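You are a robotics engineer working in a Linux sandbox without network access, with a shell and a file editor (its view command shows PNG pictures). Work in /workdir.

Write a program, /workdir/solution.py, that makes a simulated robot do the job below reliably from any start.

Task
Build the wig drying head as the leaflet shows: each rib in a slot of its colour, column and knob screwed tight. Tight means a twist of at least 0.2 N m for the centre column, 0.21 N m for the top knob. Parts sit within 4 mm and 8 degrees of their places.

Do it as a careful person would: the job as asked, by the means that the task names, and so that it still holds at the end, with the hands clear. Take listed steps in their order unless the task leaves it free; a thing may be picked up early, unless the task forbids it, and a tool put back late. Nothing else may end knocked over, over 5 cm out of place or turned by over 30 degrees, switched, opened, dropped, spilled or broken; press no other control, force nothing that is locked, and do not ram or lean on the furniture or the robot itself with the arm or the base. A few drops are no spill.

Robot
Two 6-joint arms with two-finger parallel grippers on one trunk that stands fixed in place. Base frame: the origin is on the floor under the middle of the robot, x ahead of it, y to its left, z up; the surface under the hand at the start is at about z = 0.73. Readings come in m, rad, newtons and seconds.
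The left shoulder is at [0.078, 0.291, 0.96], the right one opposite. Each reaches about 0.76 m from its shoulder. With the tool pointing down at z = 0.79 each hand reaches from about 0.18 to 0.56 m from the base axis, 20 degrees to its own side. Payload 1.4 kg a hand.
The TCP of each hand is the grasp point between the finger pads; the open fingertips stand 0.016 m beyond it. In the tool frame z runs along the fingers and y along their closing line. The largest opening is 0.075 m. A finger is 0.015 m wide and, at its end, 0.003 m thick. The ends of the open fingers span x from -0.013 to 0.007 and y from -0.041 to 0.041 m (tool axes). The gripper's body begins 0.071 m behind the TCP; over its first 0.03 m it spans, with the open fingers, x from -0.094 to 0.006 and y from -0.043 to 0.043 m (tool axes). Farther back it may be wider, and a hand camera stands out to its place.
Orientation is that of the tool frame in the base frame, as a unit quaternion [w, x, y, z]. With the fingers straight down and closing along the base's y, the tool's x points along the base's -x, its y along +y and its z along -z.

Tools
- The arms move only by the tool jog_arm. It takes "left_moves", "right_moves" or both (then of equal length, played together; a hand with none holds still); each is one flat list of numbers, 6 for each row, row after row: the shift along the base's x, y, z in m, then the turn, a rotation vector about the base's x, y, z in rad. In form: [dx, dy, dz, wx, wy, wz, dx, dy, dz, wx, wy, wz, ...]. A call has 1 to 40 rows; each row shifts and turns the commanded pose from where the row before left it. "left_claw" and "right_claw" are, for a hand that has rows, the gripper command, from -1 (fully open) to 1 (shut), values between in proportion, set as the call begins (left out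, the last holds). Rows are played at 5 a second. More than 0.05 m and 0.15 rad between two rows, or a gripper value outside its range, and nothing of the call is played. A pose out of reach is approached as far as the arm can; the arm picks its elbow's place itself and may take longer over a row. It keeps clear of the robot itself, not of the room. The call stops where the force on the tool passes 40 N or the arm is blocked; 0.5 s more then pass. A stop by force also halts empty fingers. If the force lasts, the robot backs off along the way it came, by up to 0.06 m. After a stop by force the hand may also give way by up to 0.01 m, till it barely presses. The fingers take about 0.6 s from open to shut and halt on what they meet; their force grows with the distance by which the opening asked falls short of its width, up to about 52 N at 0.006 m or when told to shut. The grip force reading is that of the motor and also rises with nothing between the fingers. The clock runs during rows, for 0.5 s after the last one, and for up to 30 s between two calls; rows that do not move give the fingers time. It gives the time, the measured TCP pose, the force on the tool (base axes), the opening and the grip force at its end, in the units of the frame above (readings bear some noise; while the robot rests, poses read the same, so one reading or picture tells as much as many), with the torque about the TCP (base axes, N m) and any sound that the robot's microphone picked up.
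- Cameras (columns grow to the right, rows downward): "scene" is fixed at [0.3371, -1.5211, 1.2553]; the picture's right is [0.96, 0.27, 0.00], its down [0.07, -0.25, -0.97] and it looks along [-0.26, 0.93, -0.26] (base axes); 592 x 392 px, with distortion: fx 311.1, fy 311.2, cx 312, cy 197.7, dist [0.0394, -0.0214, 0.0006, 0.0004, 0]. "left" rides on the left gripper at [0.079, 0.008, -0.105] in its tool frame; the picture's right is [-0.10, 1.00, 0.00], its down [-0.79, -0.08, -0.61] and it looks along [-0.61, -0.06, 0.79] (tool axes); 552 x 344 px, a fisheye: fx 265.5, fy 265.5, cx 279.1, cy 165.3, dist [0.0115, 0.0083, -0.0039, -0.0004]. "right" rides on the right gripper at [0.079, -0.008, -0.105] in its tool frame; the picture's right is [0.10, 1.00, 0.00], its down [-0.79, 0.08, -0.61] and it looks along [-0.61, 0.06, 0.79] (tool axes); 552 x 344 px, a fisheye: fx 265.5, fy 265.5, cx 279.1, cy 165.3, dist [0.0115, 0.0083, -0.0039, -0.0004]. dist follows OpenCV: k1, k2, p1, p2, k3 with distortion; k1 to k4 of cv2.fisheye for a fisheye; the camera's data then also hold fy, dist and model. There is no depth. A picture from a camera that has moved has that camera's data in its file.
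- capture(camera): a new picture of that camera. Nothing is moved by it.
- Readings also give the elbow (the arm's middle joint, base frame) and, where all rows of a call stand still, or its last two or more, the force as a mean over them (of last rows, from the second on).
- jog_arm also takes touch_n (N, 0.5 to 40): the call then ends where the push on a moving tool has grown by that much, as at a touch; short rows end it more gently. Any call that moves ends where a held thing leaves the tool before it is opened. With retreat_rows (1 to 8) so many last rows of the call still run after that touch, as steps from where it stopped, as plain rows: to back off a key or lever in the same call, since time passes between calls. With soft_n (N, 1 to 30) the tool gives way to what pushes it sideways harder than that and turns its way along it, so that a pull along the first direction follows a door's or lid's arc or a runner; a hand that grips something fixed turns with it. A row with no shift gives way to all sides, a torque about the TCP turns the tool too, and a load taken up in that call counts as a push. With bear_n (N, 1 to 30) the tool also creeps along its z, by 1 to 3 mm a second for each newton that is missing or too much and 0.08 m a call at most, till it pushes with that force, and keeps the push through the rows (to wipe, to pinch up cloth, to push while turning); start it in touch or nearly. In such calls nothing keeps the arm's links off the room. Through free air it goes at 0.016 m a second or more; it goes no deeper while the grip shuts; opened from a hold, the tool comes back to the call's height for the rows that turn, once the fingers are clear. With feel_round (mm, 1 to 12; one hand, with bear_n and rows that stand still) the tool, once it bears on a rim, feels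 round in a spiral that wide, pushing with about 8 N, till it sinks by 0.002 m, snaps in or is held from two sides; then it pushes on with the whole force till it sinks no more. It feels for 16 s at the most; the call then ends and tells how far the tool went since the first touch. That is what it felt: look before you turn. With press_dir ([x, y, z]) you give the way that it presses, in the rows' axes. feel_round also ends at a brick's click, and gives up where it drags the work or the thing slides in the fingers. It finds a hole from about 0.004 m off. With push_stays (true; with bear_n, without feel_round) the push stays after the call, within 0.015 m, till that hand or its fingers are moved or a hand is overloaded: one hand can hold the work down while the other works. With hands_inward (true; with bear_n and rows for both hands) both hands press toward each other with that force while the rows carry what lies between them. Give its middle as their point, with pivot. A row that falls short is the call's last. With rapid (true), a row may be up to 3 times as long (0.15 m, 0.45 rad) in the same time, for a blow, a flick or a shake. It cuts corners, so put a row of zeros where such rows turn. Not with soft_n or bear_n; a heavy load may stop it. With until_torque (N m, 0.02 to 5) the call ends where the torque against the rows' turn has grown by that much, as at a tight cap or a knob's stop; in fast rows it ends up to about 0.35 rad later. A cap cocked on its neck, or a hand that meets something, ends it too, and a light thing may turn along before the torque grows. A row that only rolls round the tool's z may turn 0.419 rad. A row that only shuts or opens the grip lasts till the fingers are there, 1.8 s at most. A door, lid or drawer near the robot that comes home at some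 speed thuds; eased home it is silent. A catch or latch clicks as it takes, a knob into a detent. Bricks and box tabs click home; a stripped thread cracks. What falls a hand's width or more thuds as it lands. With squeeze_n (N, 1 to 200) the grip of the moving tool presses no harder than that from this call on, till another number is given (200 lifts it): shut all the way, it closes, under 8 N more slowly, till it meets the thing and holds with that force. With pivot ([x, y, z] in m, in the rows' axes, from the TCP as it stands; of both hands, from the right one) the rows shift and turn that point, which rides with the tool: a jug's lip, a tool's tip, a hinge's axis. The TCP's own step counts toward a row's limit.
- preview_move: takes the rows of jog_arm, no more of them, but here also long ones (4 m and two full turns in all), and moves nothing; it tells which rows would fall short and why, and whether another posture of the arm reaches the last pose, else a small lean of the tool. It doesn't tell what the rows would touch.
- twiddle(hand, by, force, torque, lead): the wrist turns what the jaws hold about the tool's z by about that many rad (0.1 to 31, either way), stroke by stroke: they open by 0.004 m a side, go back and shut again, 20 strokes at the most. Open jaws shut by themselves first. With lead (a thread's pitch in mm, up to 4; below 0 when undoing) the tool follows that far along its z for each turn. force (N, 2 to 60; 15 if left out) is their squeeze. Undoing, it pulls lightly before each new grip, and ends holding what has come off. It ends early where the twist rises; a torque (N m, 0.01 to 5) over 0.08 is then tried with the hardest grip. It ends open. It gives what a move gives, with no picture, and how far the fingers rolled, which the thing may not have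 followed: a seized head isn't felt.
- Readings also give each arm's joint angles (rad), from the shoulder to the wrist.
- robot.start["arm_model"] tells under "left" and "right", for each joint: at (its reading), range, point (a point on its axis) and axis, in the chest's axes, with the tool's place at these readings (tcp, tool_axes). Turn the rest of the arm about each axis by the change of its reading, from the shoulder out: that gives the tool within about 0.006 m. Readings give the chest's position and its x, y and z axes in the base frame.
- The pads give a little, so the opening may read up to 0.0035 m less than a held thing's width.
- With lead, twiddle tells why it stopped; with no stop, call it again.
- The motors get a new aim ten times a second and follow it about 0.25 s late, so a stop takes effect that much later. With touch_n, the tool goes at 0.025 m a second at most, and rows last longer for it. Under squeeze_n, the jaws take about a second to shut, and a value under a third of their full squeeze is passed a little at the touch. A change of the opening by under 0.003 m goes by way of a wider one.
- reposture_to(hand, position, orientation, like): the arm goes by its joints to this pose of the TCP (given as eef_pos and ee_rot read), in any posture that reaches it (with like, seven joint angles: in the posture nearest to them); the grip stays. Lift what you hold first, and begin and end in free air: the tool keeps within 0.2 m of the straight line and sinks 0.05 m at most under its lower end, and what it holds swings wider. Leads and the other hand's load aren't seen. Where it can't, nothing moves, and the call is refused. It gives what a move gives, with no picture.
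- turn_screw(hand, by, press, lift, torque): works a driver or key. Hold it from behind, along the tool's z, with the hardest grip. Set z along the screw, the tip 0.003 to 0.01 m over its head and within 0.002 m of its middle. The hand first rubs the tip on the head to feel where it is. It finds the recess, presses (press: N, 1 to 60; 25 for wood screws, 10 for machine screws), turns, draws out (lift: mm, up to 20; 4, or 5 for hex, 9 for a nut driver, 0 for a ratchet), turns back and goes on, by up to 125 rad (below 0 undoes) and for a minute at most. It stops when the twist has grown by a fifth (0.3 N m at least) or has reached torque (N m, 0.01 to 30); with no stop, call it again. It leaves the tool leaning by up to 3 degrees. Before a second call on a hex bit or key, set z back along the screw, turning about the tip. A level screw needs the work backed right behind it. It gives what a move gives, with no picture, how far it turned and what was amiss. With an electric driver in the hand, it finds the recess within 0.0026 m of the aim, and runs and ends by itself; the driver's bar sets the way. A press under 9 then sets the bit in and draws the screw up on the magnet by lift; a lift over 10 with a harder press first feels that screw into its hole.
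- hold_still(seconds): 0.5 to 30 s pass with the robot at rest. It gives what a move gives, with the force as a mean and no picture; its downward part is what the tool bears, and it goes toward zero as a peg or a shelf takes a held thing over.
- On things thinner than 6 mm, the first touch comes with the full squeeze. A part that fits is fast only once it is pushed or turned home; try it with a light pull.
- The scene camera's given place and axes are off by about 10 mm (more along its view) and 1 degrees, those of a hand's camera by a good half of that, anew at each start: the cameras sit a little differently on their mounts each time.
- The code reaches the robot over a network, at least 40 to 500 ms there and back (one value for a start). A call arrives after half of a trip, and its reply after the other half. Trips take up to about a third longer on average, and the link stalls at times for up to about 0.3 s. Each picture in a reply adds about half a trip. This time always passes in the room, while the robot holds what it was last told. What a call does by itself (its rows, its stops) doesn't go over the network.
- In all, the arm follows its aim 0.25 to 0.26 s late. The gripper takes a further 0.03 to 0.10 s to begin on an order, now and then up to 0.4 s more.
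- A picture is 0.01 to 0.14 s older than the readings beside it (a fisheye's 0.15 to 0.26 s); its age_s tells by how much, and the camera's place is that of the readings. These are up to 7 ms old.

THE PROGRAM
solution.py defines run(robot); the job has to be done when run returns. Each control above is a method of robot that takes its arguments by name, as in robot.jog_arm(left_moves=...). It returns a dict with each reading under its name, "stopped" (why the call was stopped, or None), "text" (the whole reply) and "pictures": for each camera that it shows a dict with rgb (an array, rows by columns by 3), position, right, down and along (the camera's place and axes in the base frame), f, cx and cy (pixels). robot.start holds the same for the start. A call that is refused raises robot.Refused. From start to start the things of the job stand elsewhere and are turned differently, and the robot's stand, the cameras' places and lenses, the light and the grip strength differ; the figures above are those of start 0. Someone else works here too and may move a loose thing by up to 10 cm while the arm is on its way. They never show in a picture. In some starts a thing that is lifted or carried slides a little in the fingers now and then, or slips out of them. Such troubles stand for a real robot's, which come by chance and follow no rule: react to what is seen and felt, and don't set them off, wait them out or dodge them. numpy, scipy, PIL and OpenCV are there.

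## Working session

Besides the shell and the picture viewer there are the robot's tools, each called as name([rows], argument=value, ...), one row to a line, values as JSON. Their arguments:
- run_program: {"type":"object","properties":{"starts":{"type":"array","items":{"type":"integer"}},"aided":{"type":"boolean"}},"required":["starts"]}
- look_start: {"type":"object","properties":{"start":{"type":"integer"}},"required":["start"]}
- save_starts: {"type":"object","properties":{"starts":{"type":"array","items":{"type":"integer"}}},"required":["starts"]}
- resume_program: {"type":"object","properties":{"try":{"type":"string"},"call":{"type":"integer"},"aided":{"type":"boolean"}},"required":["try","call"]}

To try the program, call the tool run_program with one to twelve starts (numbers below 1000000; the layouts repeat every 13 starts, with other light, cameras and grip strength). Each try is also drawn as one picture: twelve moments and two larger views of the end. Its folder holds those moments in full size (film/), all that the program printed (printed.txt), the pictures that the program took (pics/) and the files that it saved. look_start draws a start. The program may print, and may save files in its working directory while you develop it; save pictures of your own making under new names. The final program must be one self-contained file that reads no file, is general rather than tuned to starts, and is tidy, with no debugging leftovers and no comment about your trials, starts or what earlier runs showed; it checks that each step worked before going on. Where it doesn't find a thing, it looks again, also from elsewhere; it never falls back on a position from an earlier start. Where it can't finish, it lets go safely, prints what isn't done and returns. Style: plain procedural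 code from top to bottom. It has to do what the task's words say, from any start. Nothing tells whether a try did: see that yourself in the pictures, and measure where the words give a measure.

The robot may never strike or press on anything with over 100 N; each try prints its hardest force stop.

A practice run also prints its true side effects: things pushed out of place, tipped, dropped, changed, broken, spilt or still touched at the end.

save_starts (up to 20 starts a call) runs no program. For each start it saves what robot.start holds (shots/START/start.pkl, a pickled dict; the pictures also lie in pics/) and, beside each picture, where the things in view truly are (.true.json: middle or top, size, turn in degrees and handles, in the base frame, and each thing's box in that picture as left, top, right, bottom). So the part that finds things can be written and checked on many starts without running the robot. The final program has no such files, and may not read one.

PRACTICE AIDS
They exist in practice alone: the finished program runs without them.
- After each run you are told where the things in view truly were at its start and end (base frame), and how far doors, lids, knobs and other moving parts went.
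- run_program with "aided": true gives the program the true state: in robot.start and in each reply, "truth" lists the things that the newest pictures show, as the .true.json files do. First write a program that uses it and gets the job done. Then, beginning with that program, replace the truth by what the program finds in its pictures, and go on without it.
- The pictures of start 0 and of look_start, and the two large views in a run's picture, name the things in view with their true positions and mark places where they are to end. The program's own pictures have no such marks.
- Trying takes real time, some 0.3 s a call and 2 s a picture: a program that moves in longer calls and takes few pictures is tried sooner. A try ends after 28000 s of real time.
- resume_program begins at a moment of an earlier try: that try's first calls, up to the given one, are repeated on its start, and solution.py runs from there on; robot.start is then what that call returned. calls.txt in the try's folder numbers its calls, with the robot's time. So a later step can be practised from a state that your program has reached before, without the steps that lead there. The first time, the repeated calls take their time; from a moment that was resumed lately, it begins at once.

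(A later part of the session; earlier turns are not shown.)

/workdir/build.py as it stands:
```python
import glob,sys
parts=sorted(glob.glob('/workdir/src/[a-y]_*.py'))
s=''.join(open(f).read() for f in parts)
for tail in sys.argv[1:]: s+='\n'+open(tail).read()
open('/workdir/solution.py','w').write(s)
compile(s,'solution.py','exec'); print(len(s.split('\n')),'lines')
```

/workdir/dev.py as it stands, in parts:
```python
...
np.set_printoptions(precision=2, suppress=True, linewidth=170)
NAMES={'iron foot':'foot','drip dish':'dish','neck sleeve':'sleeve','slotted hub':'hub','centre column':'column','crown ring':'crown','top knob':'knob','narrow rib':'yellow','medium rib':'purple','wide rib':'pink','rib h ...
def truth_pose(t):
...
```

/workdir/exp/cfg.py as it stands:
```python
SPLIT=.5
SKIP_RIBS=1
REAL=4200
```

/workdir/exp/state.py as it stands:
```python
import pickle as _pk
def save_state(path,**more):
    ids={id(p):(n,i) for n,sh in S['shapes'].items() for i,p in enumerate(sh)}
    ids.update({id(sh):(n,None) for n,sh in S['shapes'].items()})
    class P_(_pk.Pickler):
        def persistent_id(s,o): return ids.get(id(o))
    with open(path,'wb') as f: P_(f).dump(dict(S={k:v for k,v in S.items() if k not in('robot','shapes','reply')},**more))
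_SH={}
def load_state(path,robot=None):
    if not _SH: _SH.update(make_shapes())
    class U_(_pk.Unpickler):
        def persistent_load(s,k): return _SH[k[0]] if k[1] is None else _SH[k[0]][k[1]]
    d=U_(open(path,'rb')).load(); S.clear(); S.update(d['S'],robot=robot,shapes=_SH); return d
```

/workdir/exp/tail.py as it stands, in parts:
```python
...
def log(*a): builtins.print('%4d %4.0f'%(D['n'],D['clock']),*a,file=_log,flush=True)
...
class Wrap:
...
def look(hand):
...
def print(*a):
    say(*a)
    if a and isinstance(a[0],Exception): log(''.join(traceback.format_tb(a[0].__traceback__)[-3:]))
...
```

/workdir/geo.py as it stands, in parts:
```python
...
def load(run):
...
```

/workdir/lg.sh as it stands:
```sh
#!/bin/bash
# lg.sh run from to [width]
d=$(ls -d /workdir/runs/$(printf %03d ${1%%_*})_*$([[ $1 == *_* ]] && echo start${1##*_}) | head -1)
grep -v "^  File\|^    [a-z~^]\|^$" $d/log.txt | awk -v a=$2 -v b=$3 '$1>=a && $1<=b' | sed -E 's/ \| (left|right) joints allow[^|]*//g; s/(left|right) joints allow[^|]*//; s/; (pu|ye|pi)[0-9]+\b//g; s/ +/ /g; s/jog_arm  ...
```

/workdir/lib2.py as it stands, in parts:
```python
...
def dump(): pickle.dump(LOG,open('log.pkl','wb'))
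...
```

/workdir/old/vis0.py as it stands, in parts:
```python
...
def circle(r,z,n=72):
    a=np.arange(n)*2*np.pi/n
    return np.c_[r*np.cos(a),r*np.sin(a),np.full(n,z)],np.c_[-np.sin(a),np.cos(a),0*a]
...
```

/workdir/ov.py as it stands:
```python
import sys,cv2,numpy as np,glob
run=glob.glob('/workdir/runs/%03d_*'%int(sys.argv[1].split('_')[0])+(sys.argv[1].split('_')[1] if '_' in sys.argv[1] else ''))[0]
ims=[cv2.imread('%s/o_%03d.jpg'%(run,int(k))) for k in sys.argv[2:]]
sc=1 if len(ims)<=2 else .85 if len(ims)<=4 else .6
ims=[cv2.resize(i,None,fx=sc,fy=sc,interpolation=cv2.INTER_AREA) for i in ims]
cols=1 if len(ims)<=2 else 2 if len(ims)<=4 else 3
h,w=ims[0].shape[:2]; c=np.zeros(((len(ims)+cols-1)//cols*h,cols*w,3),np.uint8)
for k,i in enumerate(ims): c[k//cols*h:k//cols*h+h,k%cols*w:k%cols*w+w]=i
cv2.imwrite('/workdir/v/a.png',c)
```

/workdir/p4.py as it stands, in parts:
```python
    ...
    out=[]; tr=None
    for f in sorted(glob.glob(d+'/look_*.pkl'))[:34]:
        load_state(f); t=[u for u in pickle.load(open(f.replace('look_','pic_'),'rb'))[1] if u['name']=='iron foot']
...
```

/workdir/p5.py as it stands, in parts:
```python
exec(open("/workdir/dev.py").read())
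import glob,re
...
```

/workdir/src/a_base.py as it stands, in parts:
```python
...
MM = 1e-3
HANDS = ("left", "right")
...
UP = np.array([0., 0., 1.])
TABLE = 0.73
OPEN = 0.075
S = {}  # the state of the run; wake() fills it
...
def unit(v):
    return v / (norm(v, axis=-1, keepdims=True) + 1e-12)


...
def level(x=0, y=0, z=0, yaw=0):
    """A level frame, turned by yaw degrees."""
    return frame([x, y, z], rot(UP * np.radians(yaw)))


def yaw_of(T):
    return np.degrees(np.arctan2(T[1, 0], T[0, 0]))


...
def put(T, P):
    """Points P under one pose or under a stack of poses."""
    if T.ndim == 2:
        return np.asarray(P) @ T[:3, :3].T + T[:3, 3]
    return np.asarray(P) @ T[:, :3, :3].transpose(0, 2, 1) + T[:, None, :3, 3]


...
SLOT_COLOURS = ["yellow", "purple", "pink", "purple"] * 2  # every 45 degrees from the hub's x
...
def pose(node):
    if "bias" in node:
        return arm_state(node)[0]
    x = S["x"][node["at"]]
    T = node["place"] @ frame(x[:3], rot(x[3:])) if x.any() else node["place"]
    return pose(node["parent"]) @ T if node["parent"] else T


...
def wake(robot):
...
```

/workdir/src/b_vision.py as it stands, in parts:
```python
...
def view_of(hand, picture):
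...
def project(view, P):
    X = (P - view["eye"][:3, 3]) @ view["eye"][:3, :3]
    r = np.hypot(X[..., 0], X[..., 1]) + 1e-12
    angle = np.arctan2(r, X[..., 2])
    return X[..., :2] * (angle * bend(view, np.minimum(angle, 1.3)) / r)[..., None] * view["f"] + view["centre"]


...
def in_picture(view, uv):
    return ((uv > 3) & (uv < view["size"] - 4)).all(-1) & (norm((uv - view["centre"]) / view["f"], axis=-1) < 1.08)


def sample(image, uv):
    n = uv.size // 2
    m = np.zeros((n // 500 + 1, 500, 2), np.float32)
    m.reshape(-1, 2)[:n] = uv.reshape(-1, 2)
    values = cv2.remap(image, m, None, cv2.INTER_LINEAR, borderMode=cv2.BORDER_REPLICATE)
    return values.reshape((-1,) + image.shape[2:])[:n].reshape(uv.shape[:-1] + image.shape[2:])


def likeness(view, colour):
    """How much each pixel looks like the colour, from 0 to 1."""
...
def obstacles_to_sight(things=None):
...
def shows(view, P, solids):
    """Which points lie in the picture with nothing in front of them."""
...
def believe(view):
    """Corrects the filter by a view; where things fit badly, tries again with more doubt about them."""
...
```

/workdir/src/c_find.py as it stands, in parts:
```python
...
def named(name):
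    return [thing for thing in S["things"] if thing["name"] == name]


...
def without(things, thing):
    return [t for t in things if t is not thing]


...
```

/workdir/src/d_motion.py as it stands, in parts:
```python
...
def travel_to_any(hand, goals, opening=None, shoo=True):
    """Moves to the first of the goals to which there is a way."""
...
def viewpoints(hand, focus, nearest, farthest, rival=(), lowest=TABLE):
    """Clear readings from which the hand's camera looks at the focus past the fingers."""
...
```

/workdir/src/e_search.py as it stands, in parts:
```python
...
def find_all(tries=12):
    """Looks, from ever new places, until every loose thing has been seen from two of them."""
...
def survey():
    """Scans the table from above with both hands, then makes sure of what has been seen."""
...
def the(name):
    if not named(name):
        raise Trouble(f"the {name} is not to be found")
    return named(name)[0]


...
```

View /workdir/v/a.png

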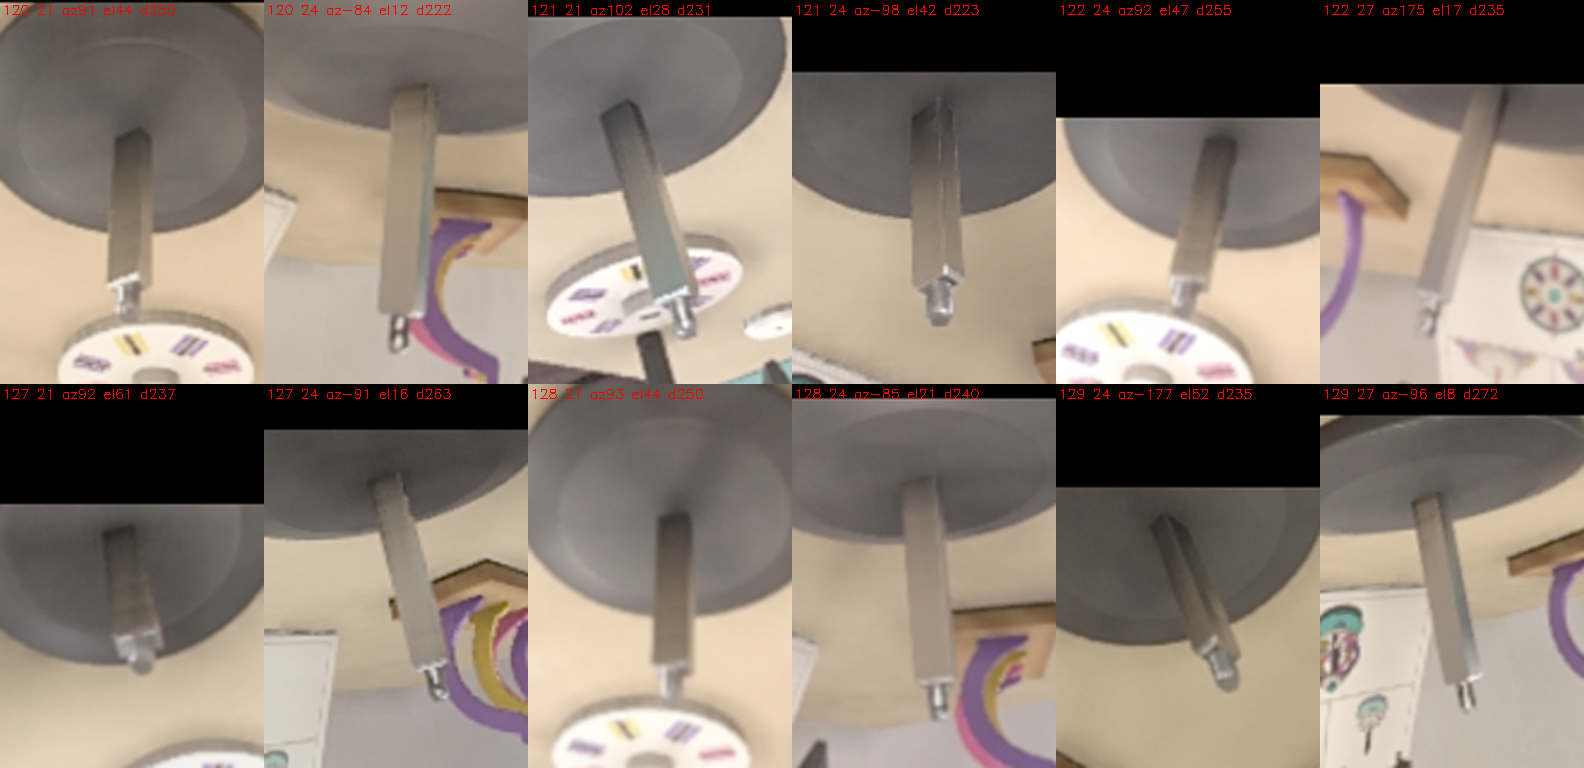

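```bash
cd /workdir && cat > p6.py <<'EOF'
exec(open("/workdir/dev.py").read())
import glob
d='runs/035_start129'
for f in sorted(glob.glob(d+'/look_*.pkl'))[:62]:
    load_state(f); tr={u['name']:u for u in pickle.load(open(f.replace('look_','pic_'),'rb'))[1]}
    o=[]
    for n,k in (('foot','iron foot'),('hub','slotted hub')):
        if named(n) and k in tr: o.append('%s %.0f true %.0f tilt %s'%(n,yaw_of(pose(the(n))),tr[k]['yaw'],tr[k]['tilt']))
    if int(f[-7:-4])>55: print(f[-7:-4],o)
EOF
python3 p6.py | awk 'NR%2'; ./lg.sh 35_129 140 240 170 | grep "want" | awk '{printf "%s", $0; if (NR%4==0) print ""}' | sed -E 's/[0-9]+ [0-9]+ want \[[^]]*\] is//g; s/lean//g' | head -14; python3 ov.py 35_129 141
```

```text
056 ['foot 120 true -61 tilt 0', 'hub 60 true -55 tilt 0']
065 ['foot 120 true -61 tilt 0', 'hub 60 true -55 tilt 0']
080 ['foot 111 true -70 tilt 0', 'hub 60 true -55 tilt 0']
085 ['foot 112 true -70 tilt 0', 'hub 60 true -55 tilt 0']
097 ['foot 112 true -70 tilt 0', 'hub 60 true -55 tilt 0']
100 ['foot 112 true -70 tilt 0', 'hub 60 true -55 tilt 0']
110 ['foot 112 true -70 tilt 0', 'hub 60 true -55 tilt 0']
115 ['foot 112 true -70 tilt 0', 'hub 60 true -55 tilt 0']
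129 ['foot 112 true -70 tilt 0', 'hub -68 true 175 tilt 2']
133 ['foot 111 true -70 tilt 0', 'hub -68 true 175 tilt 7']
142 ['foot 111 true -70 tilt 0', 'hub -69 true 175 tilt 6']
151 ['foot 111 true -70 tilt 0', 'hub -66 true 177 tilt 7']
160 ['foot 111 true -70 tilt 0', 'hub -70 true 173 tilt 7']
167 ['foot 111 true -70 tilt 0', 'hub -70 true 172 tilt 6']
176 ['foot 111 true -70 tilt 0', 'hub -69 true 174 tilt 6']
188 ['foot 111 true -70 tilt 0', 'hub -70 true 173 tilt 0']
191 ['foot 111 true -70 tilt 0', 'hub -69 true 175 tilt 7']
200 ['foot 111 true -70 tilt 0', 'hub -69 true 174 tilt 7']
209 ['foot 111 true -70 tilt 0', 'hub -70 true 173 tilt 6']
218 ['foot 111 true -70 tilt 0', 'hub -69 true 174 tilt 7']
225 ['foot 111 true -70 tilt 0', 'hub -69 true 173 tilt 6']
234 ['foot 111 true -70 tilt 0', 'hub -67 true 176 tilt 7']
246 ['foot 111 true -70 tilt 0', 'hub -70 true 173 tilt 0']
249 ['foot 111 true -70 tilt 0', 'hub -69 true 174 tilt 7']
  [ 2.6 2.5 46.1]  7.2  [ 2.2 -3.2 32.5]  7.0  [-2.7 -2.2 33. ]  6.9  [-1.6 -0.9 25. ]  0.9
  [ 4.4 -1.8 43.4]  6.7  [ 1.7 -2.2 36.8]  6.9  [-6.2 0.8 33.3]  7.5  [-0.1 0.5 24.1]  0.6
  [ 3.9 0.4 43.2]  6.9  [ 2.3 -2.2 36.7]  7.0  [-6.4 0.2 33.8]  7.4  [-0.5 -1. 24.2]  0.5
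  [ 3.9 0.2 45.1]  7.1  [ 2.7 -1.2 34. ]  6.8  [-5.8 -0.2 34.1]  7.5  [ 1. 0.8 24.6]  0.2
  [ 2.8 2.4 46.9]  7.3  [ 3. -1.2 35.3]  6.7  [-5.6 -0.2 34.4]  7.6  [-2.1 -0.5 25. ]  0.8
  [ 3.6 0.2 45.2]  6.9  [ 1.9 -2.6 33.1]  6.9  [-4.7 0.7 33.9]  7.0  [ 0.9 0.5 24.4]  0.5
  [ 3.2 -0.4 44.1]  7.0  [ 4.5 -0.7 35.6]  7.3  [-3.3 -1.6 33.3]  7.0  [-0.5 -1.1 24.9]  0.8
```

View /workdir/v/a.png

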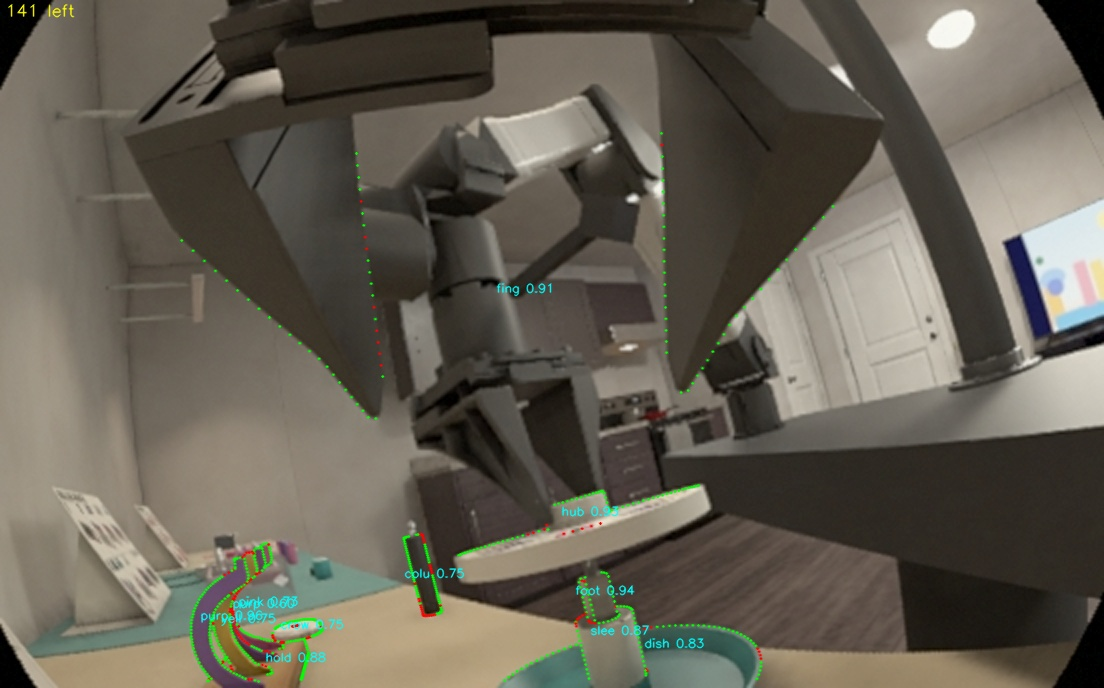

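```bash
cd /workdir && cat > p7.py <<'EOF'
exec(open("/workdir/dev.py").read())
import glob
ims=[]
X,Y=np.meshgrid(np.arange(.85,.0,-.0025),np.arange(.6,-.5,-.0025),indexing='ij'); P=np.stack([X,Y,X*0+TABLE],-1).reshape(-1,3)
for s in (123,124,127,129,130,131):
    d='runs/035_start%d'%s; acc=[]
    for f in sorted(glob.glob(d+'/look_*.pkl'))[:16]:
        st=load_state(f); pic=pickle.load(open(f.replace('look_','pic_'),'rb'))[0]; v=view_of(st['hand'],pic); uv=project(v,P)
        ok=in_picture(v,uv)&shows(v,P+UP*.001,obstacles_to_sight([]))&(unit(v['eye'][:3,3]-P)[:,2]>.35)
        im=cv2.remap(pic['rgb'],uv[:,0].reshape(X.shape).astype('f4'),uv[:,1].reshape(X.shape).astype('f4'),1).astype('f4'); im[~ok.reshape(X.shape)]=np.nan; acc.append(im)
    im=np.nan_to_num(np.nanmedian(acc,0)).astype('u1')[...,::-1].copy()
    pix=lambda x,y:(int((.6-y)/.0025),int((.85-x)/.0025))
    cv2.circle(im,pix(.315,.035),int(.072/.0025),(0,0,255),1); cv2.circle(im,pix(.36,-.27),4,(255,0,0),2); cv2.putText(im,str(s),(3,15),0,.5,(0,0,255)); ims.append(im)
cv2.imwrite('v/a.png',np.vstack([np.hstack(ims[:3]),np.hstack(ims[3:])]))
EOF
python3 p7.py 2>/dev/null
```

```text
(no output)
```

View /workdir/v/a.png

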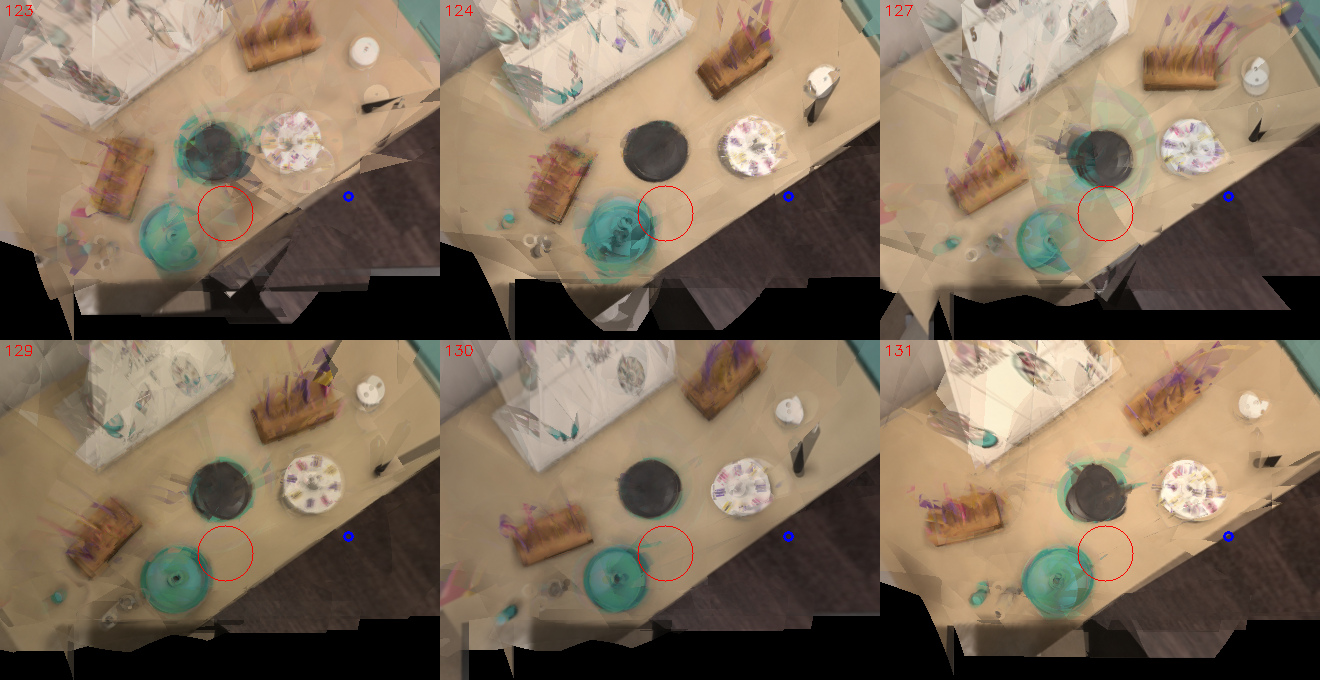

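```bash
cd /workdir && sed -n 1,215p src/b_vision.py
```

```text
# ---------------------------------------------------------------- pictures

# log(red / green) and log(blue / green) against the table's colour, and their spread
CHROMA = {"teal": (-.85, .2, .4), "purple": (.22, .68, .24), "pink": (.62, .53, .24), "yellow": (.1, -.7, .3),
          "wood": (.18, -.19, .12), "white": (-.05, .15, .13), "black": (-.07, .19, .2)}


def blind_view(hand):
    """A hand camera's view as the filter expects it, without a picture."""
    return dict(S["lens"][hand], eye=pose(S["camera"][hand]))


def view_of(hand, picture):
    soft = cv2.GaussianBlur((picture["rgb"].astype(np.float32) / 255) ** 2.2, (0, 0), .6)
    view = dict(blind_view(hand), light=soft)
    if hand not in S["table_colour"]:
        spots = np.array([(x, y, TABLE) for x in np.arange(.3, .62, .01) for y in np.arange(-.15, .3, .01)])
        spots = spots[shows(view, spots, obstacles_to_sight())]
        S["table_colour"][hand] = np.median(sample(soft, project(view, spots)), 0) ** (1 / 2.2) + .01
    view["tint"] = np.log((soft ** (1 / 2.2) + .01) / S["table_colour"][hand])
    return view


def bend(view, angle):
    return np.polyval(list(view["k"][::-1]) + [1], angle * angle)


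def project(view, P):
    X = (P - view["eye"][:3, 3]) @ view["eye"][:3, :3]
    r = np.hypot(X[..., 0], X[..., 1]) + 1e-12
    angle = np.arctan2(r, X[..., 2])
    return X[..., :2] * (angle * bend(view, np.minimum(angle, 1.3)) / r)[..., None] * view["f"] + view["centre"]


def rays(view, uv):
    m = (uv - view["centre"]) / view["f"]
    angle = bent = norm(m, axis=-1) + 1e-12
    for _ in range(6):
        angle = bent / bend(view, angle)
    return np.c_[m * (np.sin(angle) / bent)[:, None], np.cos(angle)] @ view["eye"][:3, :3].T



def in_picture(view, uv):
    return ((uv > 3) & (uv < view["size"] - 4)).all(-1) & (norm((uv - view["centre"]) / view["f"], axis=-1) < 1.08)


def sample(image, uv):
    n = uv.size // 2
    m = np.zeros((n // 500 + 1, 500, 2), np.float32)
    m.reshape(-1, 2)[:n] = uv.reshape(-1, 2)
    values = cv2.remap(image, m, None, cv2.INTER_LINEAR, borderMode=cv2.BORDER_REPLICATE)
    return values.reshape((-1,) + image.shape[2:])[:n].reshape(uv.shape[:-1] + image.shape[2:])


def likeness(view, colour):
    """How much each pixel looks like the colour, from 0 to 1."""
    if colour not in view:
        tint = view["tint"]
        bright = np.exp(tint.mean(2))
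        red, blue = tint[..., 0] - tint[..., 1], tint[..., 2] - tint[..., 1]
        if colour == "any":
            like = np.ones_like(bright)
        elif colour == "table":
            like = np.exp(-np.hypot(red / .12, blue / .075) ** 4) * np.clip((bright - .25) / .15, 0, 1)
        else:
            off = np.hypot(red - CHROMA[colour][0], blue - CHROMA[colour][1]) / CHROMA[colour][2]
            lit = {"black": (.75 - bright) / .25, "white": (bright - .42) / .12}.get(colour, (bright - .08) / .12)
            like = np.exp(-(off / 1.5) ** 4) * np.clip(lit, 0, 1) * (1 - likeness(view, "table"))
        view[colour] = like.astype(np.float32)
    return view[colour]


TRUNK = hull([(x, y, z) for x in (-60, 165) for y in (-430, 430) for z in (795, 850)])


def obstacles_to_sight(things=None):
    solids = [(np.eye(4), TRUNK)]
    for hand in HANDS:
        T = pose(S["tool"][hand])
        solids += [(T, p) for p in gripper_shape(S["arm"][hand]["opening"])[1]]
    for thing in S["things"] if things is None else things:
        solids += [(pose(thing), p) for p in thing["shape"] if "planes" in p]
    return solids


def shows(view, P, solids):
    """Which points lie in the picture with nothing in front of them."""
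    eye = view["eye"][:3, 3]
    seen = in_picture(view, project(view, P))
    middles = np.array([put(T, piece["middle"]) for T, piece in solids]) - eye
    radii = np.array([piece["radius"] for _, piece in solids])
    ahead = np.clip(unit(P - eye) @ middles.T, 0, norm(P - eye, axis=1)[:, None])
    close = (middles ** 2).sum(1) - 2 * ahead * (unit(P - eye) @ middles.T) + ahead ** 2 < radii ** 2
    for (T, piece), near in zip(solids, close.T):
        k = np.flatnonzero(seen & near)
        if not len(k):
            continue
        back = inv(T)
        Q, e, planes = put(back, P[k]), put(back, eye), piece["planes"]
        a, b = Q @ planes[:, :3].T + planes[:, 3], planes[:, :3] @ e + planes[:, 3]
        t = a / np.where(a == b, 1e-12, a - b)
        enter = np.maximum(np.where(b <= a, t, 0).max(1, initial=0), .002 / norm(e - Q, axis=1))
        leave = np.where(b > a, t, 1).min(1, initial=1)
        hit = enter < leave
        if hit.any() and "grid" in piece:
            steps = int(((leave - enter) * norm(e - Q, axis=1))[hit].max() / .002) + 2
            along = np.linspace(enter[hit], leave[hit], steps, axis=1)[..., None]
            hit[hit] = (distance(piece, Q[hit, None] + along * (e - Q[hit, None])) <= 0).any(1)
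        seen[k[hit]] = False
    return seen


def in_sight(view, thing):
    """The share of a thing that nothing else hides."""
    others = [t for t in S["things"] if not rides_on(t, thing)]
    return shows(view, put(pose(thing), thing["shape"][0]["edges"][::4, :3]) + UP * MM, obstacles_to_sight(others)).mean()


def outline(view, node, shape, solids):
    """The points of a shape's edges that the view should show, with their normals in the picture."""
    T = pose(node)
    eye = put(inv(T), view["eye"][:3, 3])
    rows, colours = [], []
    for piece in (p for p in shape if "edges" in p):
        edges = [piece["edges"]]
        for a, b in piece["walls"]:
            for s in (-1, 1):
                t = np.arctan2(eye[1], eye[0]) + s * np.arccos(min(1, a[0] / np.hypot(*eye[:2])))
                n = np.array([np.cos(t), np.sin(t), 0])
                edges.append(line(n * a[0] + UP * a[1], n * b[0] + UP * b[1], n, n))
        rows += edges
        colours += [piece["colour"]] * sum(map(len, edges))
    E = np.vstack(rows)
    P, n1, n2 = E[:, :3], E[:, 6:9], E[:, 9:12]
    far = norm(eye - P, axis=1)
    facing = np.c_[(n1 * (eye - P)).sum(1), (n2 * (eye - P)).sum(1)] / far[:, None]
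    face_px = np.where(facing > 0, facing * E[:, 12:] / far[:, None] * view["f"][0], 99).min(1)
    plain = (n1 == n2).all(1)
    crease = (facing > 0).all(1) & ~plain
    weight = np.select([plain, crease, (facing > 0).any(1)], [1, .5 * (face_px > 3), np.where(face_px > 2.5, 1, .4)])
    uv = project(view, put(T, P))
    along = project(view, put(T, P + E[:, 3:6] * MM)) - uv
    outside = put(T, P + unit(n1 + n2) * .6 * MM)
    normal = unit(along)[:, ::-1] * [1, -1]
    normal *= np.sign(((project(view, outside) - uv) * normal).sum(1))[:, None]
    keep = (weight > 0) & (norm(along, axis=1) * far > .25 * MM * view["f"][0])
    weight = weight * np.minimum(1, norm(along, axis=1) * 1.5)  # points that crowd together count less
    keep[keep] = shows(view, outside[keep], solids)
    return dict(node=node, P=P[keep], normal=normal[keep], weight=weight[keep], colour=np.array(colours)[keep],
                crease=crease[keep], rim=(~crease & (np.array(colours) == colours[0]))[keep])


def own_colour(view, edge, uv):
    """The likeness of pixels uv (one row for each edge point) to the colour of that point."""
    like = np.zeros(uv.shape[:-1])
    for colour in set(edge["colour"]):
        k = edge["colour"] == colour
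        like[k] = sample(likeness(view, colour), uv[k])
    return like


def filling(view, edge, shifts):
    """For shifts of an outline in the picture: how much more its colours show inside it than outside."""
    k = np.flatnonzero(edge["rim"])[::1 + edge["rim"].sum() // 120]
    uv = project(view, put(pose(edge["node"]), edge["P"][k]))
    score = np.zeros(len(shifts))
    for depth in (-3.5, -1.2, 1.2, 3.5) if len(k) else ():
        at = (uv + depth * edge["normal"][k])[:, None] + shifts
        score -= np.sign(depth) * own_colour(view, dict(colour=edge["colour"][k]), at).mean(0) / 2
    return score


def match_roughly(view, edge, reach):
    """Aims an outline's middle at the shift in the picture at which its colours fill it best."""
    steps = np.linspace(-reach, reach, 2 * int(np.clip(reach / 1.5, 1, 30)) + 1)
    shifts = np.stack(np.meshgrid(steps, steps), -1).reshape(-1, 2)
    score = filling(view, edge, shifts) * (1 - .15 * (shifts ** 2).sum(1) / reach ** 2)
    P = np.tile(edge["P"].sum(0) / max(len(edge["P"]), 1), (2, 1))
    return dict(node=edge["node"], P=P, normal=np.eye(2), weight=np.ones(2), good=1, score=score.max(),
                hit=project(view, put(pose(edge["node"]), P)) + shifts[np.argmax(score)])


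def match(view, edge, reach):
    """Aims each point of an outline at the best step in colour along its normal."""
    uv, n = project(view, put(pose(edge["node"]), edge["P"])), edge["normal"]
    steps = np.arange(-reach - 1.5, reach + 1.6, .5)
    at = uv[:, None] + steps[:, None] * n[:, None]
    light = sum(sample(view["light"], at + k * n[:, None, ::-1] * [.7, -.7]) for k in (-1, 0, 1)) / 3
    jump = norm(light[:, 4:] - light[:, :-4], axis=-1)
    peak = (jump[:, 1:-1] >= jump[:, :-2]) & (jump[:, 1:-1] > jump[:, 2:])
    a, b = light[:, 5:-1], light[:, 1:-5]
    contrast = (norm(a - b, axis=-1) / ((a + b).mean(-1) + .006)) ** 2
    inside, outside = (own_colour(view, edge, at[:, 3:-3] + side * n[:, None]) for side in (-1.8, 1.8))
    change = (inside - outside).clip(0) * ~edge["crease"][:, None]
    good = peak * contrast / (contrast + .058 - .05 * change) * (.1 + .6 * inside + .3 * change)
    i, k = np.arange(len(uv)), np.argmax(good * np.exp(-.5 * (steps[3:-3] / reach) ** 2), 1)
    before, top, after = jump[i, k], jump[i, k + 1], jump[i, k + 2]
    fine = .25 * (before - after) / np.minimum(before - 2 * top + after, -1e-6) * peak[i, k]
    edge["hit"], edge["good"] = uv + (steps[3:-3][k] + fine)[:, None] * n, good[i, k]


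def sensitivity(view, edge):
    """An outline's pixels, and how the filter's state moves them along their normals."""
    P = put(pose(edge["node"]), edge["P"])
    uv = project(view, P)
    if "slope" not in edge:
        slope = ((project(view, P[:, None] + np.eye(3) * 1e-5) - uv[:, None]) * edge["normal"][:, None]).sum(2) / 1e-5
        edge.update(slope=np.c_[slope, cross(P, slope)], twist=twist_of(edge["node"]) - twist_of(S["camera"][view["hand"]]))
    return uv, edge["slope"], edge["twist"]


def solve(view, edges, spread, robust=True):
    """One Gauss-Newton step of the filter's correction; gives the covariance after it."""
```

```bash
cd /workdir && cat > p8.py <<'EOF'
exec(open("/workdir/dev.py").read())
import glob
spots = np.array([(r, y, 12) for r in (43, 50, 57) for y in (-6, 6)]) * MM
rows=[]
for d in sorted(glob.glob('runs/035_*')):
    fs=sorted(glob.glob(d+'/look_*.pkl'))[:44]
    for f,g in zip(fs,fs[1:]):
        st=load_state(f); q={h:S['arm'][h]['q'] for h in HANDS}; op={h:S['arm'][h]['opening'] for h in HANDS}
        pic,tr=pickle.load(open(f.replace('look_','pic_'),'rb')); tr={u['name']:u for u in tr}
        if not named('hub') or 'slotted hub' not in tr: continue
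        v=view_of(st['hand'],pic); E=believe(v); hub=the('hub')
        if not any(e['node'] is hub for e in E): continue
        yaws=np.arange(-90,90,2); sol=obstacles_to_sight(without(S['things'],hub))+[]
        P=np.array([[put(pose(hub)@level(yaw=y+45*k),spots) for k in range(8)] for y in yaws])
        sc=sum(sample(likeness(v,c),project(v,P[:,k])).sum(1) for k,c in enumerate(SLOT_COLOURS))
        err=(yaw_of(pose(hub))-tr['slotted hub']['yaw']+90)%180-90; b=yaws[sc.argmax()]
        e=v['eye'][:3,3]-pose(hub)[:3,3]
        rows.append((d[-3:],int(f[-7:-4]),err,(err+b+90)%180-90,sc.max(),sc[45],sc[np.abs((yaws-b+90)%180-90)>15].max(),norm(e),unit(e)[2],hub['support']))
pickle.dump(rows,open('/tmp/hubrows.pkl','wb'))
R=np.array([r[2:] for r in rows]); print(len(R))
for lo,hi in ((0,3),(3,6),(6,10),(10,20),(20,99)):
    k=(R[:,2]-R[:,4]>=lo)&(R[:,2]-R[:,4]<hi); print('lead',lo,hi,k.sum(),'wrong',(np.abs(R[k,1])>10).sum(),'err',np.percentile(np.abs(R[k,1]),[50,95]) if k.any() else '')
for r in rows:
    if abs(r[2])>10: print(r[0],r[1],np.round(r[2:],2))
EOF
python3 p8.py | head -24
```

```text
281
lead 0 3 121 wrong 10 err [ 1.19 46.24]
lead 3 6 25 wrong 0 err [1.72 3.15]
lead 6 10 23 wrong 0 err [0.87 3.72]
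lead 10 20 79 wrong 0 err [0.78 1.69]
lead 20 99 33 wrong 0 err [0.64 3.89]
129 6 [-65.57   6.43   0.99   0.1    0.9    0.81   0.48   0.72]
129 9 [-65.27   0.73  29.52   0.27  18.47   0.44   0.87   0.82]
129 12 [-65.03   0.97  32.36   0.38  19.34   0.41   0.86   0.83]
129 15 [-65.19   6.81   1.86   0.27   1.78   0.71   0.43   0.81]
129 18 [-65.06   0.94   0.4    0.15   0.4    0.84   0.36   0.93]
129 21 [-65.15   0.85   5.05   0.14   4.24   0.6    0.56   0.72]
129 24 [-65.13   0.87  35.07   0.39  20.43   0.36   0.68   0.78]
129 65 [-65.05   0.95  25.08   0.24  14.27   0.29   0.75   0.69]
129 68 [-65.02   0.98  25.54   0.27  11.24   0.27   0.7    0.82]
129 80 [-65.     1.    27.88   0.35  17.68   0.37   0.58   0.86]
129 97 [-64.96   1.04  33.72   0.33  20.24   0.38   0.73   0.77]
129 100 [-64.95   1.05  34.25   0.41  20.37   0.38   0.73   0.74]
129 113 [-64.91   1.09  44.46   0.47  23.39   0.21   0.89   0.98]
129 115 [-64.87   1.13  40.23   0.15  23.67   0.18   0.87   0.89]
129 128 [-63.43   0.57   5.54   0.32   3.13   0.3    0.17   0.92]
129 129 [-63.33   0.67  41.49   0.97  23.95   0.17   0.83   0.93]
129 132 [-63.18   0.82   0.26   0.08   0.26   0.3    0.18   0.98]
129 133 [-63.12   0.88  41.38   0.95  23.9    0.17   0.9    0.87]
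```

```bash
cd /workdir && cat > exp/post.py <<'EOF'

def run(robot):
    R=Wrap(robot); wake(R); survey()
    foot=the('foot'); points = put(pose(foot), [(x, y, z) for x in (-.012, .012) for y in (-.012, .012) for z in (.04, .07, .1)])
    log('POSTVIEWS')
    for k in range(12):
        hand=HANDS[k%2]
        try:
            if not named('foot'): find_all()
            Q=viewpoints(hand,put(pose(foot),UP*.07),.19,.25,lowest=TABLE+.1); Q=Q[S['dice'].permutation(len(Q))]
            travel_to_any(hand,Q,OPEN); look(hand)
        except Trouble as e: log(e)
EOF
python3 build.py exp/tail.py exp/post.py
```

```text
2250 lines
```

run_program(starts=[120,121,122,127,128,119], aided=true)

```text
start 120: the program ran to its end; ended at 86 s after 54 calls; force stops 0; side effects: none; picture: runs/036_start120/film.png
truly, at the start (base frame, m): iron foot middle [0.47, 0.065, 0.786], turned -55.0 degrees; drip dish middle [0.254, 0.158, 0.739], turned -55.0 degrees; neck sleeve middle [0.279, 0.298, 0.75], turned -91.0 degrees; slotted hub middle [0.497, -0.158, 0.743], turned -67.0 degrees; narrow rib middle [0.395, 0.33, 0.8], turned 5.0 degrees; medium rib middle [0.391, 0.421, 0.8], turned 5.0 degrees; wide rib middle [0.4, 0.376, 0.8], turned 5.0 degrees; medium rib middle [0.404, 0.286, 0.8], turned 5.0 degrees; narrow rib middle [0.693, -0.122, 0.8], turned 47.0 degrees; medium rib middle [0.663, -0.088, 0.8], turned 47.0 degrees; wide rib middle [0.766, -0.176, 0.8], turned 47.0 degrees; medium rib middle [0.73, -0.149, 0.8], turned 47.0 degrees; crown ring middle [0.603, -0.322, 0.736], turned -51.0 degrees; centre column middle [0.507, -0.323, 0.791], turned -80.0 degrees; top knob middle [0.257, 0.357, 0.739], turned -33.0 degrees; rib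 holder middle [0.401, 0.354, 0.739], turned -85.0 degrees
truly, at the end (base frame, m): iron foot middle [0.47, 0.065, 0.786], turned -55.0 degrees; drip dish middle [0.254, 0.158, 0.739], turned -55.0 degrees; neck sleeve middle [0.279, 0.298, 0.75], turned -91.0 degrees; slotted hub middle [0.497, -0.158, 0.743], turned -67.0 degrees; narrow rib middle [0.395, 0.33, 0.8], turned 5.0 degrees; medium rib middle [0.391, 0.421, 0.8], turned 5.0 degrees; wide rib middle [0.4, 0.376, 0.8], turned 5.0 degrees; medium rib middle [0.404, 0.286, 0.8], turned 5.0 degrees; narrow rib middle [0.693, -0.122, 0.8], turned 47.0 degrees; medium rib middle [0.663, -0.088, 0.8], turned 47.0 degrees; wide rib middle [0.766, -0.176, 0.8], turned 47.0 degrees; medium rib middle [0.73, -0.149, 0.8], turned 47.0 degrees; crown ring middle [0.603, -0.322, 0.736], turned -51.0 degrees; centre column middle [0.507, -0.323, 0.791], turned -80.0 degrees; leaflet middle [0.72, 0.219, 0.863], turned -56.0 degrees; rib holder middle [0.715, -0.131, 0.739], turned -43.0 degrees

start 121: the program ran to its end; ended at 68 s after 54 calls; force stops 0; side effects: none; picture: runs/036_start121/film.png
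truly, at the start (base frame, m): iron foot middle [0.47, 0.065, 0.786], turned -55.0 degrees; drip dish middle [0.254, 0.158, 0.739], turned -55.0 degrees; neck sleeve middle [0.254, 0.333, 0.75], turned -79.0 degrees; slotted hub middle [0.494, -0.153, 0.743], turned -80.0 degrees; narrow rib middle [0.368, 0.333, 0.8], turned 14.0 degrees; medium rib middle [0.351, 0.422, 0.8], turned 14.0 degrees; wide rib middle [0.367, 0.379, 0.8], turned 14.0 degrees; medium rib middle [0.384, 0.291, 0.8], turned 14.0 degrees; narrow rib middle [0.701, -0.089, 0.8], turned 17.0 degrees; medium rib middle [0.692, -0.045, 0.8], turned 17.0 degrees; wide rib middle [0.737, -0.172, 0.8], turned 17.0 degrees; medium rib middle [0.719, -0.131, 0.8], turned 17.0 degrees; crown ring middle [0.636, -0.301, 0.736], turned -73.0 degrees; centre column middle [0.506, -0.274, 0.791], turned -20.0 degrees; top knob middle [0.223, 0.397, 0.739], turned -20.0 degrees; rib holder middle [0.37, 0.357, 0.739], turned -76.0 degrees
truly, at the end (base frame, m): iron foot middle [0.47, 0.065, 0.786], turned -55.0 degrees; drip dish middle [0.254, 0.158, 0.739], turned -55.0 degrees; neck sleeve middle [0.254, 0.333, 0.75], turned -79.0 degrees; slotted hub middle [0.494, -0.153, 0.743], turned -80.0 degrees; narrow rib middle [0.368, 0.333, 0.8], turned 14.0 degrees; medium rib middle [0.351, 0.422, 0.8], turned 14.0 degrees; wide rib middle [0.367, 0.379, 0.8], turned 14.0 degrees; medium rib middle [0.384, 0.291, 0.8], turned 14.0 degrees; narrow rib middle [0.701, -0.089, 0.8], turned 17.0 degrees; medium rib middle [0.692, -0.045, 0.8], turned 17.0 degrees; wide rib middle [0.737, -0.172, 0.8], turned 17.0 degrees; medium rib middle [0.719, -0.131, 0.8], turned 17.0 degrees; crown ring middle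 [0.636, -0.301, 0.736], turned -73.0 degrees; centre column middle [0.506, -0.274, 0.791], turned -20.0 degrees; top knob middle [0.223, 0.397, 0.739], turned -20.0 degrees; rib holder middle [0.37, 0.357, 0.739], turned -76.0 degrees

start 122: the program ran to its end; ended at 84 s after 57 calls; force stops 0; side effects: none; picture: runs/036_start122/film.png
truly, at the start (base frame, m): iron foot middle [0.474, 0.033, 0.786], turned -73.0 degrees; drip dish middle [0.254, 0.158, 0.739], turned -55.0 degrees; neck sleeve middle [0.247, 0.286, 0.75], turned -45.0 degrees; slotted hub middle [0.481, -0.171, 0.743], turned -55.0 degrees; narrow rib middle [0.373, 0.326, 0.8], turned 9.0 degrees; medium rib middle [0.364, 0.416, 0.8], turned 9.0 degrees; wide rib middle [0.376, 0.372, 0.8], turned 9.0 degrees; medium rib middle [0.385, 0.282, 0.8], turned 9.0 degrees; narrow rib middle [0.687, -0.088, 0.8], turned 16.0 degrees; medium rib middle [0.679, -0.044, 0.8], turned 16.0 degrees; wide rib middle [0.721, -0.172, 0.8], turned 16.0 degrees; medium rib middle [0.704, -0.13, 0.8], turned 16.0 degrees; crown ring middle [0.648, -0.334, 0.736], turned -70.0 degrees; centre column middle [0.506, -0.3, 0.791], turned -46.0 degrees; top knob middle [0.223, 0.408, 0.739], turned -30.0 degrees; rib holder middle [0.377, 0.349, 0.739], turned -81.0 degrees
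truly, at the end (base frame, m): iron foot middle [0.474, 0.033, 0.786], turned -73.0 degrees; drip dish middle [0.254, 0.158, 0.739], turned -55.0 degrees; neck sleeve middle [0.247, 0.286, 0.75], turned -45.0 degrees; slotted hub middle [0.481, -0.171, 0.743], turned -55.0 degrees; narrow rib middle [0.373, 0.326, 0.8], turned 9.0 degrees; medium rib middle [0.364, 0.416, 0.8], turned 9.0 degrees; wide rib middle [0.376, 0.372, 0.8], turned 9.0 degrees; medium rib middle [0.385, 0.282, 0.8], turned 9.0 degrees; narrow rib middle [0.687, -0.088, 0.8], turned 16.0 degrees; medium rib middle [0.679, -0.044, 0.8], turned 16.0 degrees; wide rib middle [0.721, -0.172, 0.8], turned 16.0 degrees; medium rib middle [0.704, -0.13, 0.8], turned 16.0 degrees; crown ring middle [0.648, -0.334, 0.736], turned -70.0 degrees; centre column middle [0.506, -0.3, 0.791], turned -46.0 degrees; top knob middle [0.223, 0.408, 0.739], turned -30.0 degrees; rib holder middle [0.701, -0.108, 0.739], turned -74.0 degrees

start 127: the program ran to its end; ended at 73 s after 54 calls; force stops 0; side effects: none; picture: runs/036_start127/film.png
truly, at the start (base frame, m): iron foot middle [0.453, 0.036, 0.786], turned -83.0 degrees; drip dish middle [0.252, 0.173, 0.739], turned -58.0 degrees; neck sleeve middle [0.25, 0.314, 0.75], turned -83.0 degrees; slotted hub middle [0.481, -0.171, 0.743], turned -55.0 degrees; narrow rib middle [0.401, 0.302, 0.8], turned 30.0 degrees; medium rib middle [0.36, 0.383, 0.8], turned 30.0 degrees; wide rib middle [0.387, 0.346, 0.8], turned 30.0 degrees; medium rib middle [0.428, 0.266, 0.8], turned 30.0 degrees; narrow rib middle [0.664, -0.126, 0.8], turned 2.0 degrees; medium rib middle [0.668, -0.081, 0.8], turned 2.0 degrees;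 wide rib middle [0.676, -0.216, 0.8], turned 2.0 degrees; medium rib middle [0.67, -0.171, 0.8], turned 2.0 degrees; crown ring middle [0.67, -0.338, 0.736], turned -34.0 degrees; centre column middle [0.511, -0.334, 0.791], turned -36.0 degrees; top knob middle [0.248, 0.416, 0.739], turned -53.0 degrees; rib holder middle [0.397, 0.326, 0.739], turned -60.0 degrees
truly, at the end (base frame, m): iron foot middle [0.453, 0.036, 0.786], turned -83.0 degrees; drip dish middle [0.252, 0.173, 0.739], turned -58.0 degrees; neck sleeve middle [0.25, 0.314, 0.75], turned -83.0 degrees; slotted hub middle [0.481, -0.171, 0.743], turned -55.0 degrees; narrow rib middle [0.401, 0.302, 0.8], turned 30.0 degrees; medium rib middle [0.36, 0.383, 0.8], turned 30.0 degrees; wide rib middle [0.387, 0.346, 0.8], turned 30.0 degrees; medium rib middle [0.428, 0.266, 0.8], turned 30.0 degrees; narrow rib middle [0.664, -0.126, 0.8], turned 2.0 degrees; medium rib middle [0.668, -0.081, 0.8], turned 2.0 degrees; wide rib middle [0.676, -0.216, 0.8], turned 2.0 degrees; medium rib middle [0.67, -0.171, 0.8], turned 2.0 degrees; crown ring middle [0.67, -0.338, 0.736], turned -34.0 degrees; centre column middle [0.511, -0.334, 0.791], turned -36.0 degrees; top knob middle [0.248, 0.416, 0.739], turned -53.0 degrees; rib holder middle [0.672, -0.148, 0.739], turned -88.0 degrees

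start 128: the program ran to its end; ended at 84 s after 54 calls; force stops 0; side effects: none; picture: runs/036_start128/film.png
truly, at the start (base frame, m): iron foot middle [0.474, 0.071, 0.786], turned -71.0 degrees; drip dish middle [0.254, 0.158, 0.739], turned -55.0 degrees; neck sleeve middle [0.28, 0.295, 0.75], turned -69.0 degrees; slotted hub middle [0.477, -0.155, 0.743], turned -66.0 degrees; narrow rib middle [0.393, 0.334, 0.8], turned 9.0 degrees; medium rib middle [0.383, 0.424, 0.8], turned 9.0 degrees; wide rib middle [0.396, 0.38, 0.8], turned 9.0 degrees; medium rib middle [0.405, 0.29, 0.8], turned 9.0 degrees; narrow rib middle [0.662, -0.151, 0.8], turned 57.0 degrees; medium rib middle [0.627, -0.122, 0.8], turned 57.0 degrees; wide rib middle [0.743, -0.191, 0.8], turned 57.0 degrees; medium rib middle [0.703, -0.171, 0.8], turned 57.0 degrees; crown ring middle [0.601, -0.309, 0.736], turned -63.0 degrees; centre column middle [0.52, -0.34, 0.791], turned -22.0 degrees; top knob middle [0.259, 0.396, 0.739], turned -69.0 degrees; rib holder middle [0.397, 0.358, 0.739], turned -81.0 degrees
truly, at the end (base frame, m): iron foot middle [0.474, 0.071, 0.786], turned -71.0 degrees; drip dish middle [0.254, 0.158, 0.739], turned -55.0 degrees; neck sleeve middle [0.28, 0.295, 0.75], turned -69.0 degrees; slotted hub middle [0.477, -0.155, 0.743], turned -66.0 degrees; narrow rib middle [0.393, 0.334, 0.8], turned 9.0 degrees; medium rib middle [0.383, 0.424, 0.8], turned 9.0 degrees; wide rib middle [0.396, 0.38, 0.8], turned 9.0 degrees; medium rib middle [0.405, 0.29, 0.8], turned 9.0 degrees; narrow rib middle [0.662, -0.151, 0.8], turned 57.0 degrees; medium rib middle [0.627, -0.122, 0.8], turned 57.0 degrees; wide rib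 middle [0.743, -0.191, 0.8], turned 57.0 degrees; medium rib middle [0.703, -0.171, 0.8], turned 57.0 degrees; crown ring middle [0.601, -0.309, 0.736], turned -63.0 degrees; centre column middle [0.52, -0.34, 0.791], turned -22.0 degrees; top knob middle [0.259, 0.396, 0.739], turned -69.0 degrees; rib holder middle [0.686, -0.156, 0.739], turned -33.0 degrees

start 119: the program ran to its end; ended at 70 s after 51 calls; force stops 0; side effects: none; picture: runs/036_start119/film.png
truly, at the start (base frame, m): iron foot middle [0.483, 0.034, 0.786], turned -93.0 degrees; drip dish middle [0.254, 0.158, 0.739], turned -55.0 degrees; neck sleeve middle [0.2, 0.288, 0.75], turned -57.0 degrees; slotted hub middle [0.473, -0.158, 0.743], turned -56.0 degrees; narrow rib middle [0.365, 0.289, 0.8], turned 27.0 degrees; medium rib middle [0.329, 0.372, 0.8], turned 27.0 degrees; wide rib middle [0.353, 0.334, 0.8], turned 27.0 degrees; medium rib middle [0.389, 0.251, 0.8], turned 27.0 degrees; narrow rib middle [0.653, -0.11, 0.8], turned 42.0 degrees; medium rib middle [0.626, -0.073, 0.8], turned 42.0 degrees; wide rib middle [0.721, -0.17, 0.8], turned 42.0 degrees; medium rib middle [0.687, -0.14, 0.8], turned 42.0 degrees; crown ring middle [0.714, -0.309, 0.736], turned -24.0 degrees; centre column middle [0.542, -0.311, 0.791], turned -22.0 degrees; top knob middle [0.273, 0.465, 0.739], turned -85.0 degrees; rib holder middle [0.362, 0.313, 0.739], turned -63.0 degrees
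truly, at the end (base frame, m): iron foot middle [0.483, 0.034, 0.786], turned -93.0 degrees; drip dish middle [0.254, 0.158, 0.739], turned -55.0 degrees; neck sleeve middle [0.2, 0.288, 0.75], turned -57.0 degrees; slotted hub middle [0.473, -0.158, 0.743], turned -56.0 degrees; narrow rib middle [0.365, 0.289, 0.8], turned 27.0 degrees; medium rib middle [0.329, 0.372, 0.8], turned 27.0 degrees; wide rib middle [0.353, 0.334, 0.8], turned 27.0 degrees; medium rib middle [0.389, 0.251, 0.8], turned 27.0 degrees; narrow rib middle [0.653, -0.11, 0.8], turned 42.0 degrees; medium rib middle [0.626, -0.073, 0.8], turned 42.0 degrees; wide rib middle [0.721, -0.17, 0.8], turned 42.0 degrees; medium rib middle [0.687, -0.14, 0.8], turned 42.0 degrees; crown ring middle [0.714, -0.309, 0.736], turned -24.0 degrees; centre column middle [0.542, -0.311, 0.791], turned -22.0 degrees; top knob middle [0.273, 0.465, 0.739], turned -85.0 degrees; leaflet middle [0.72, 0.226, 0.863], turned -57.0 degrees
```

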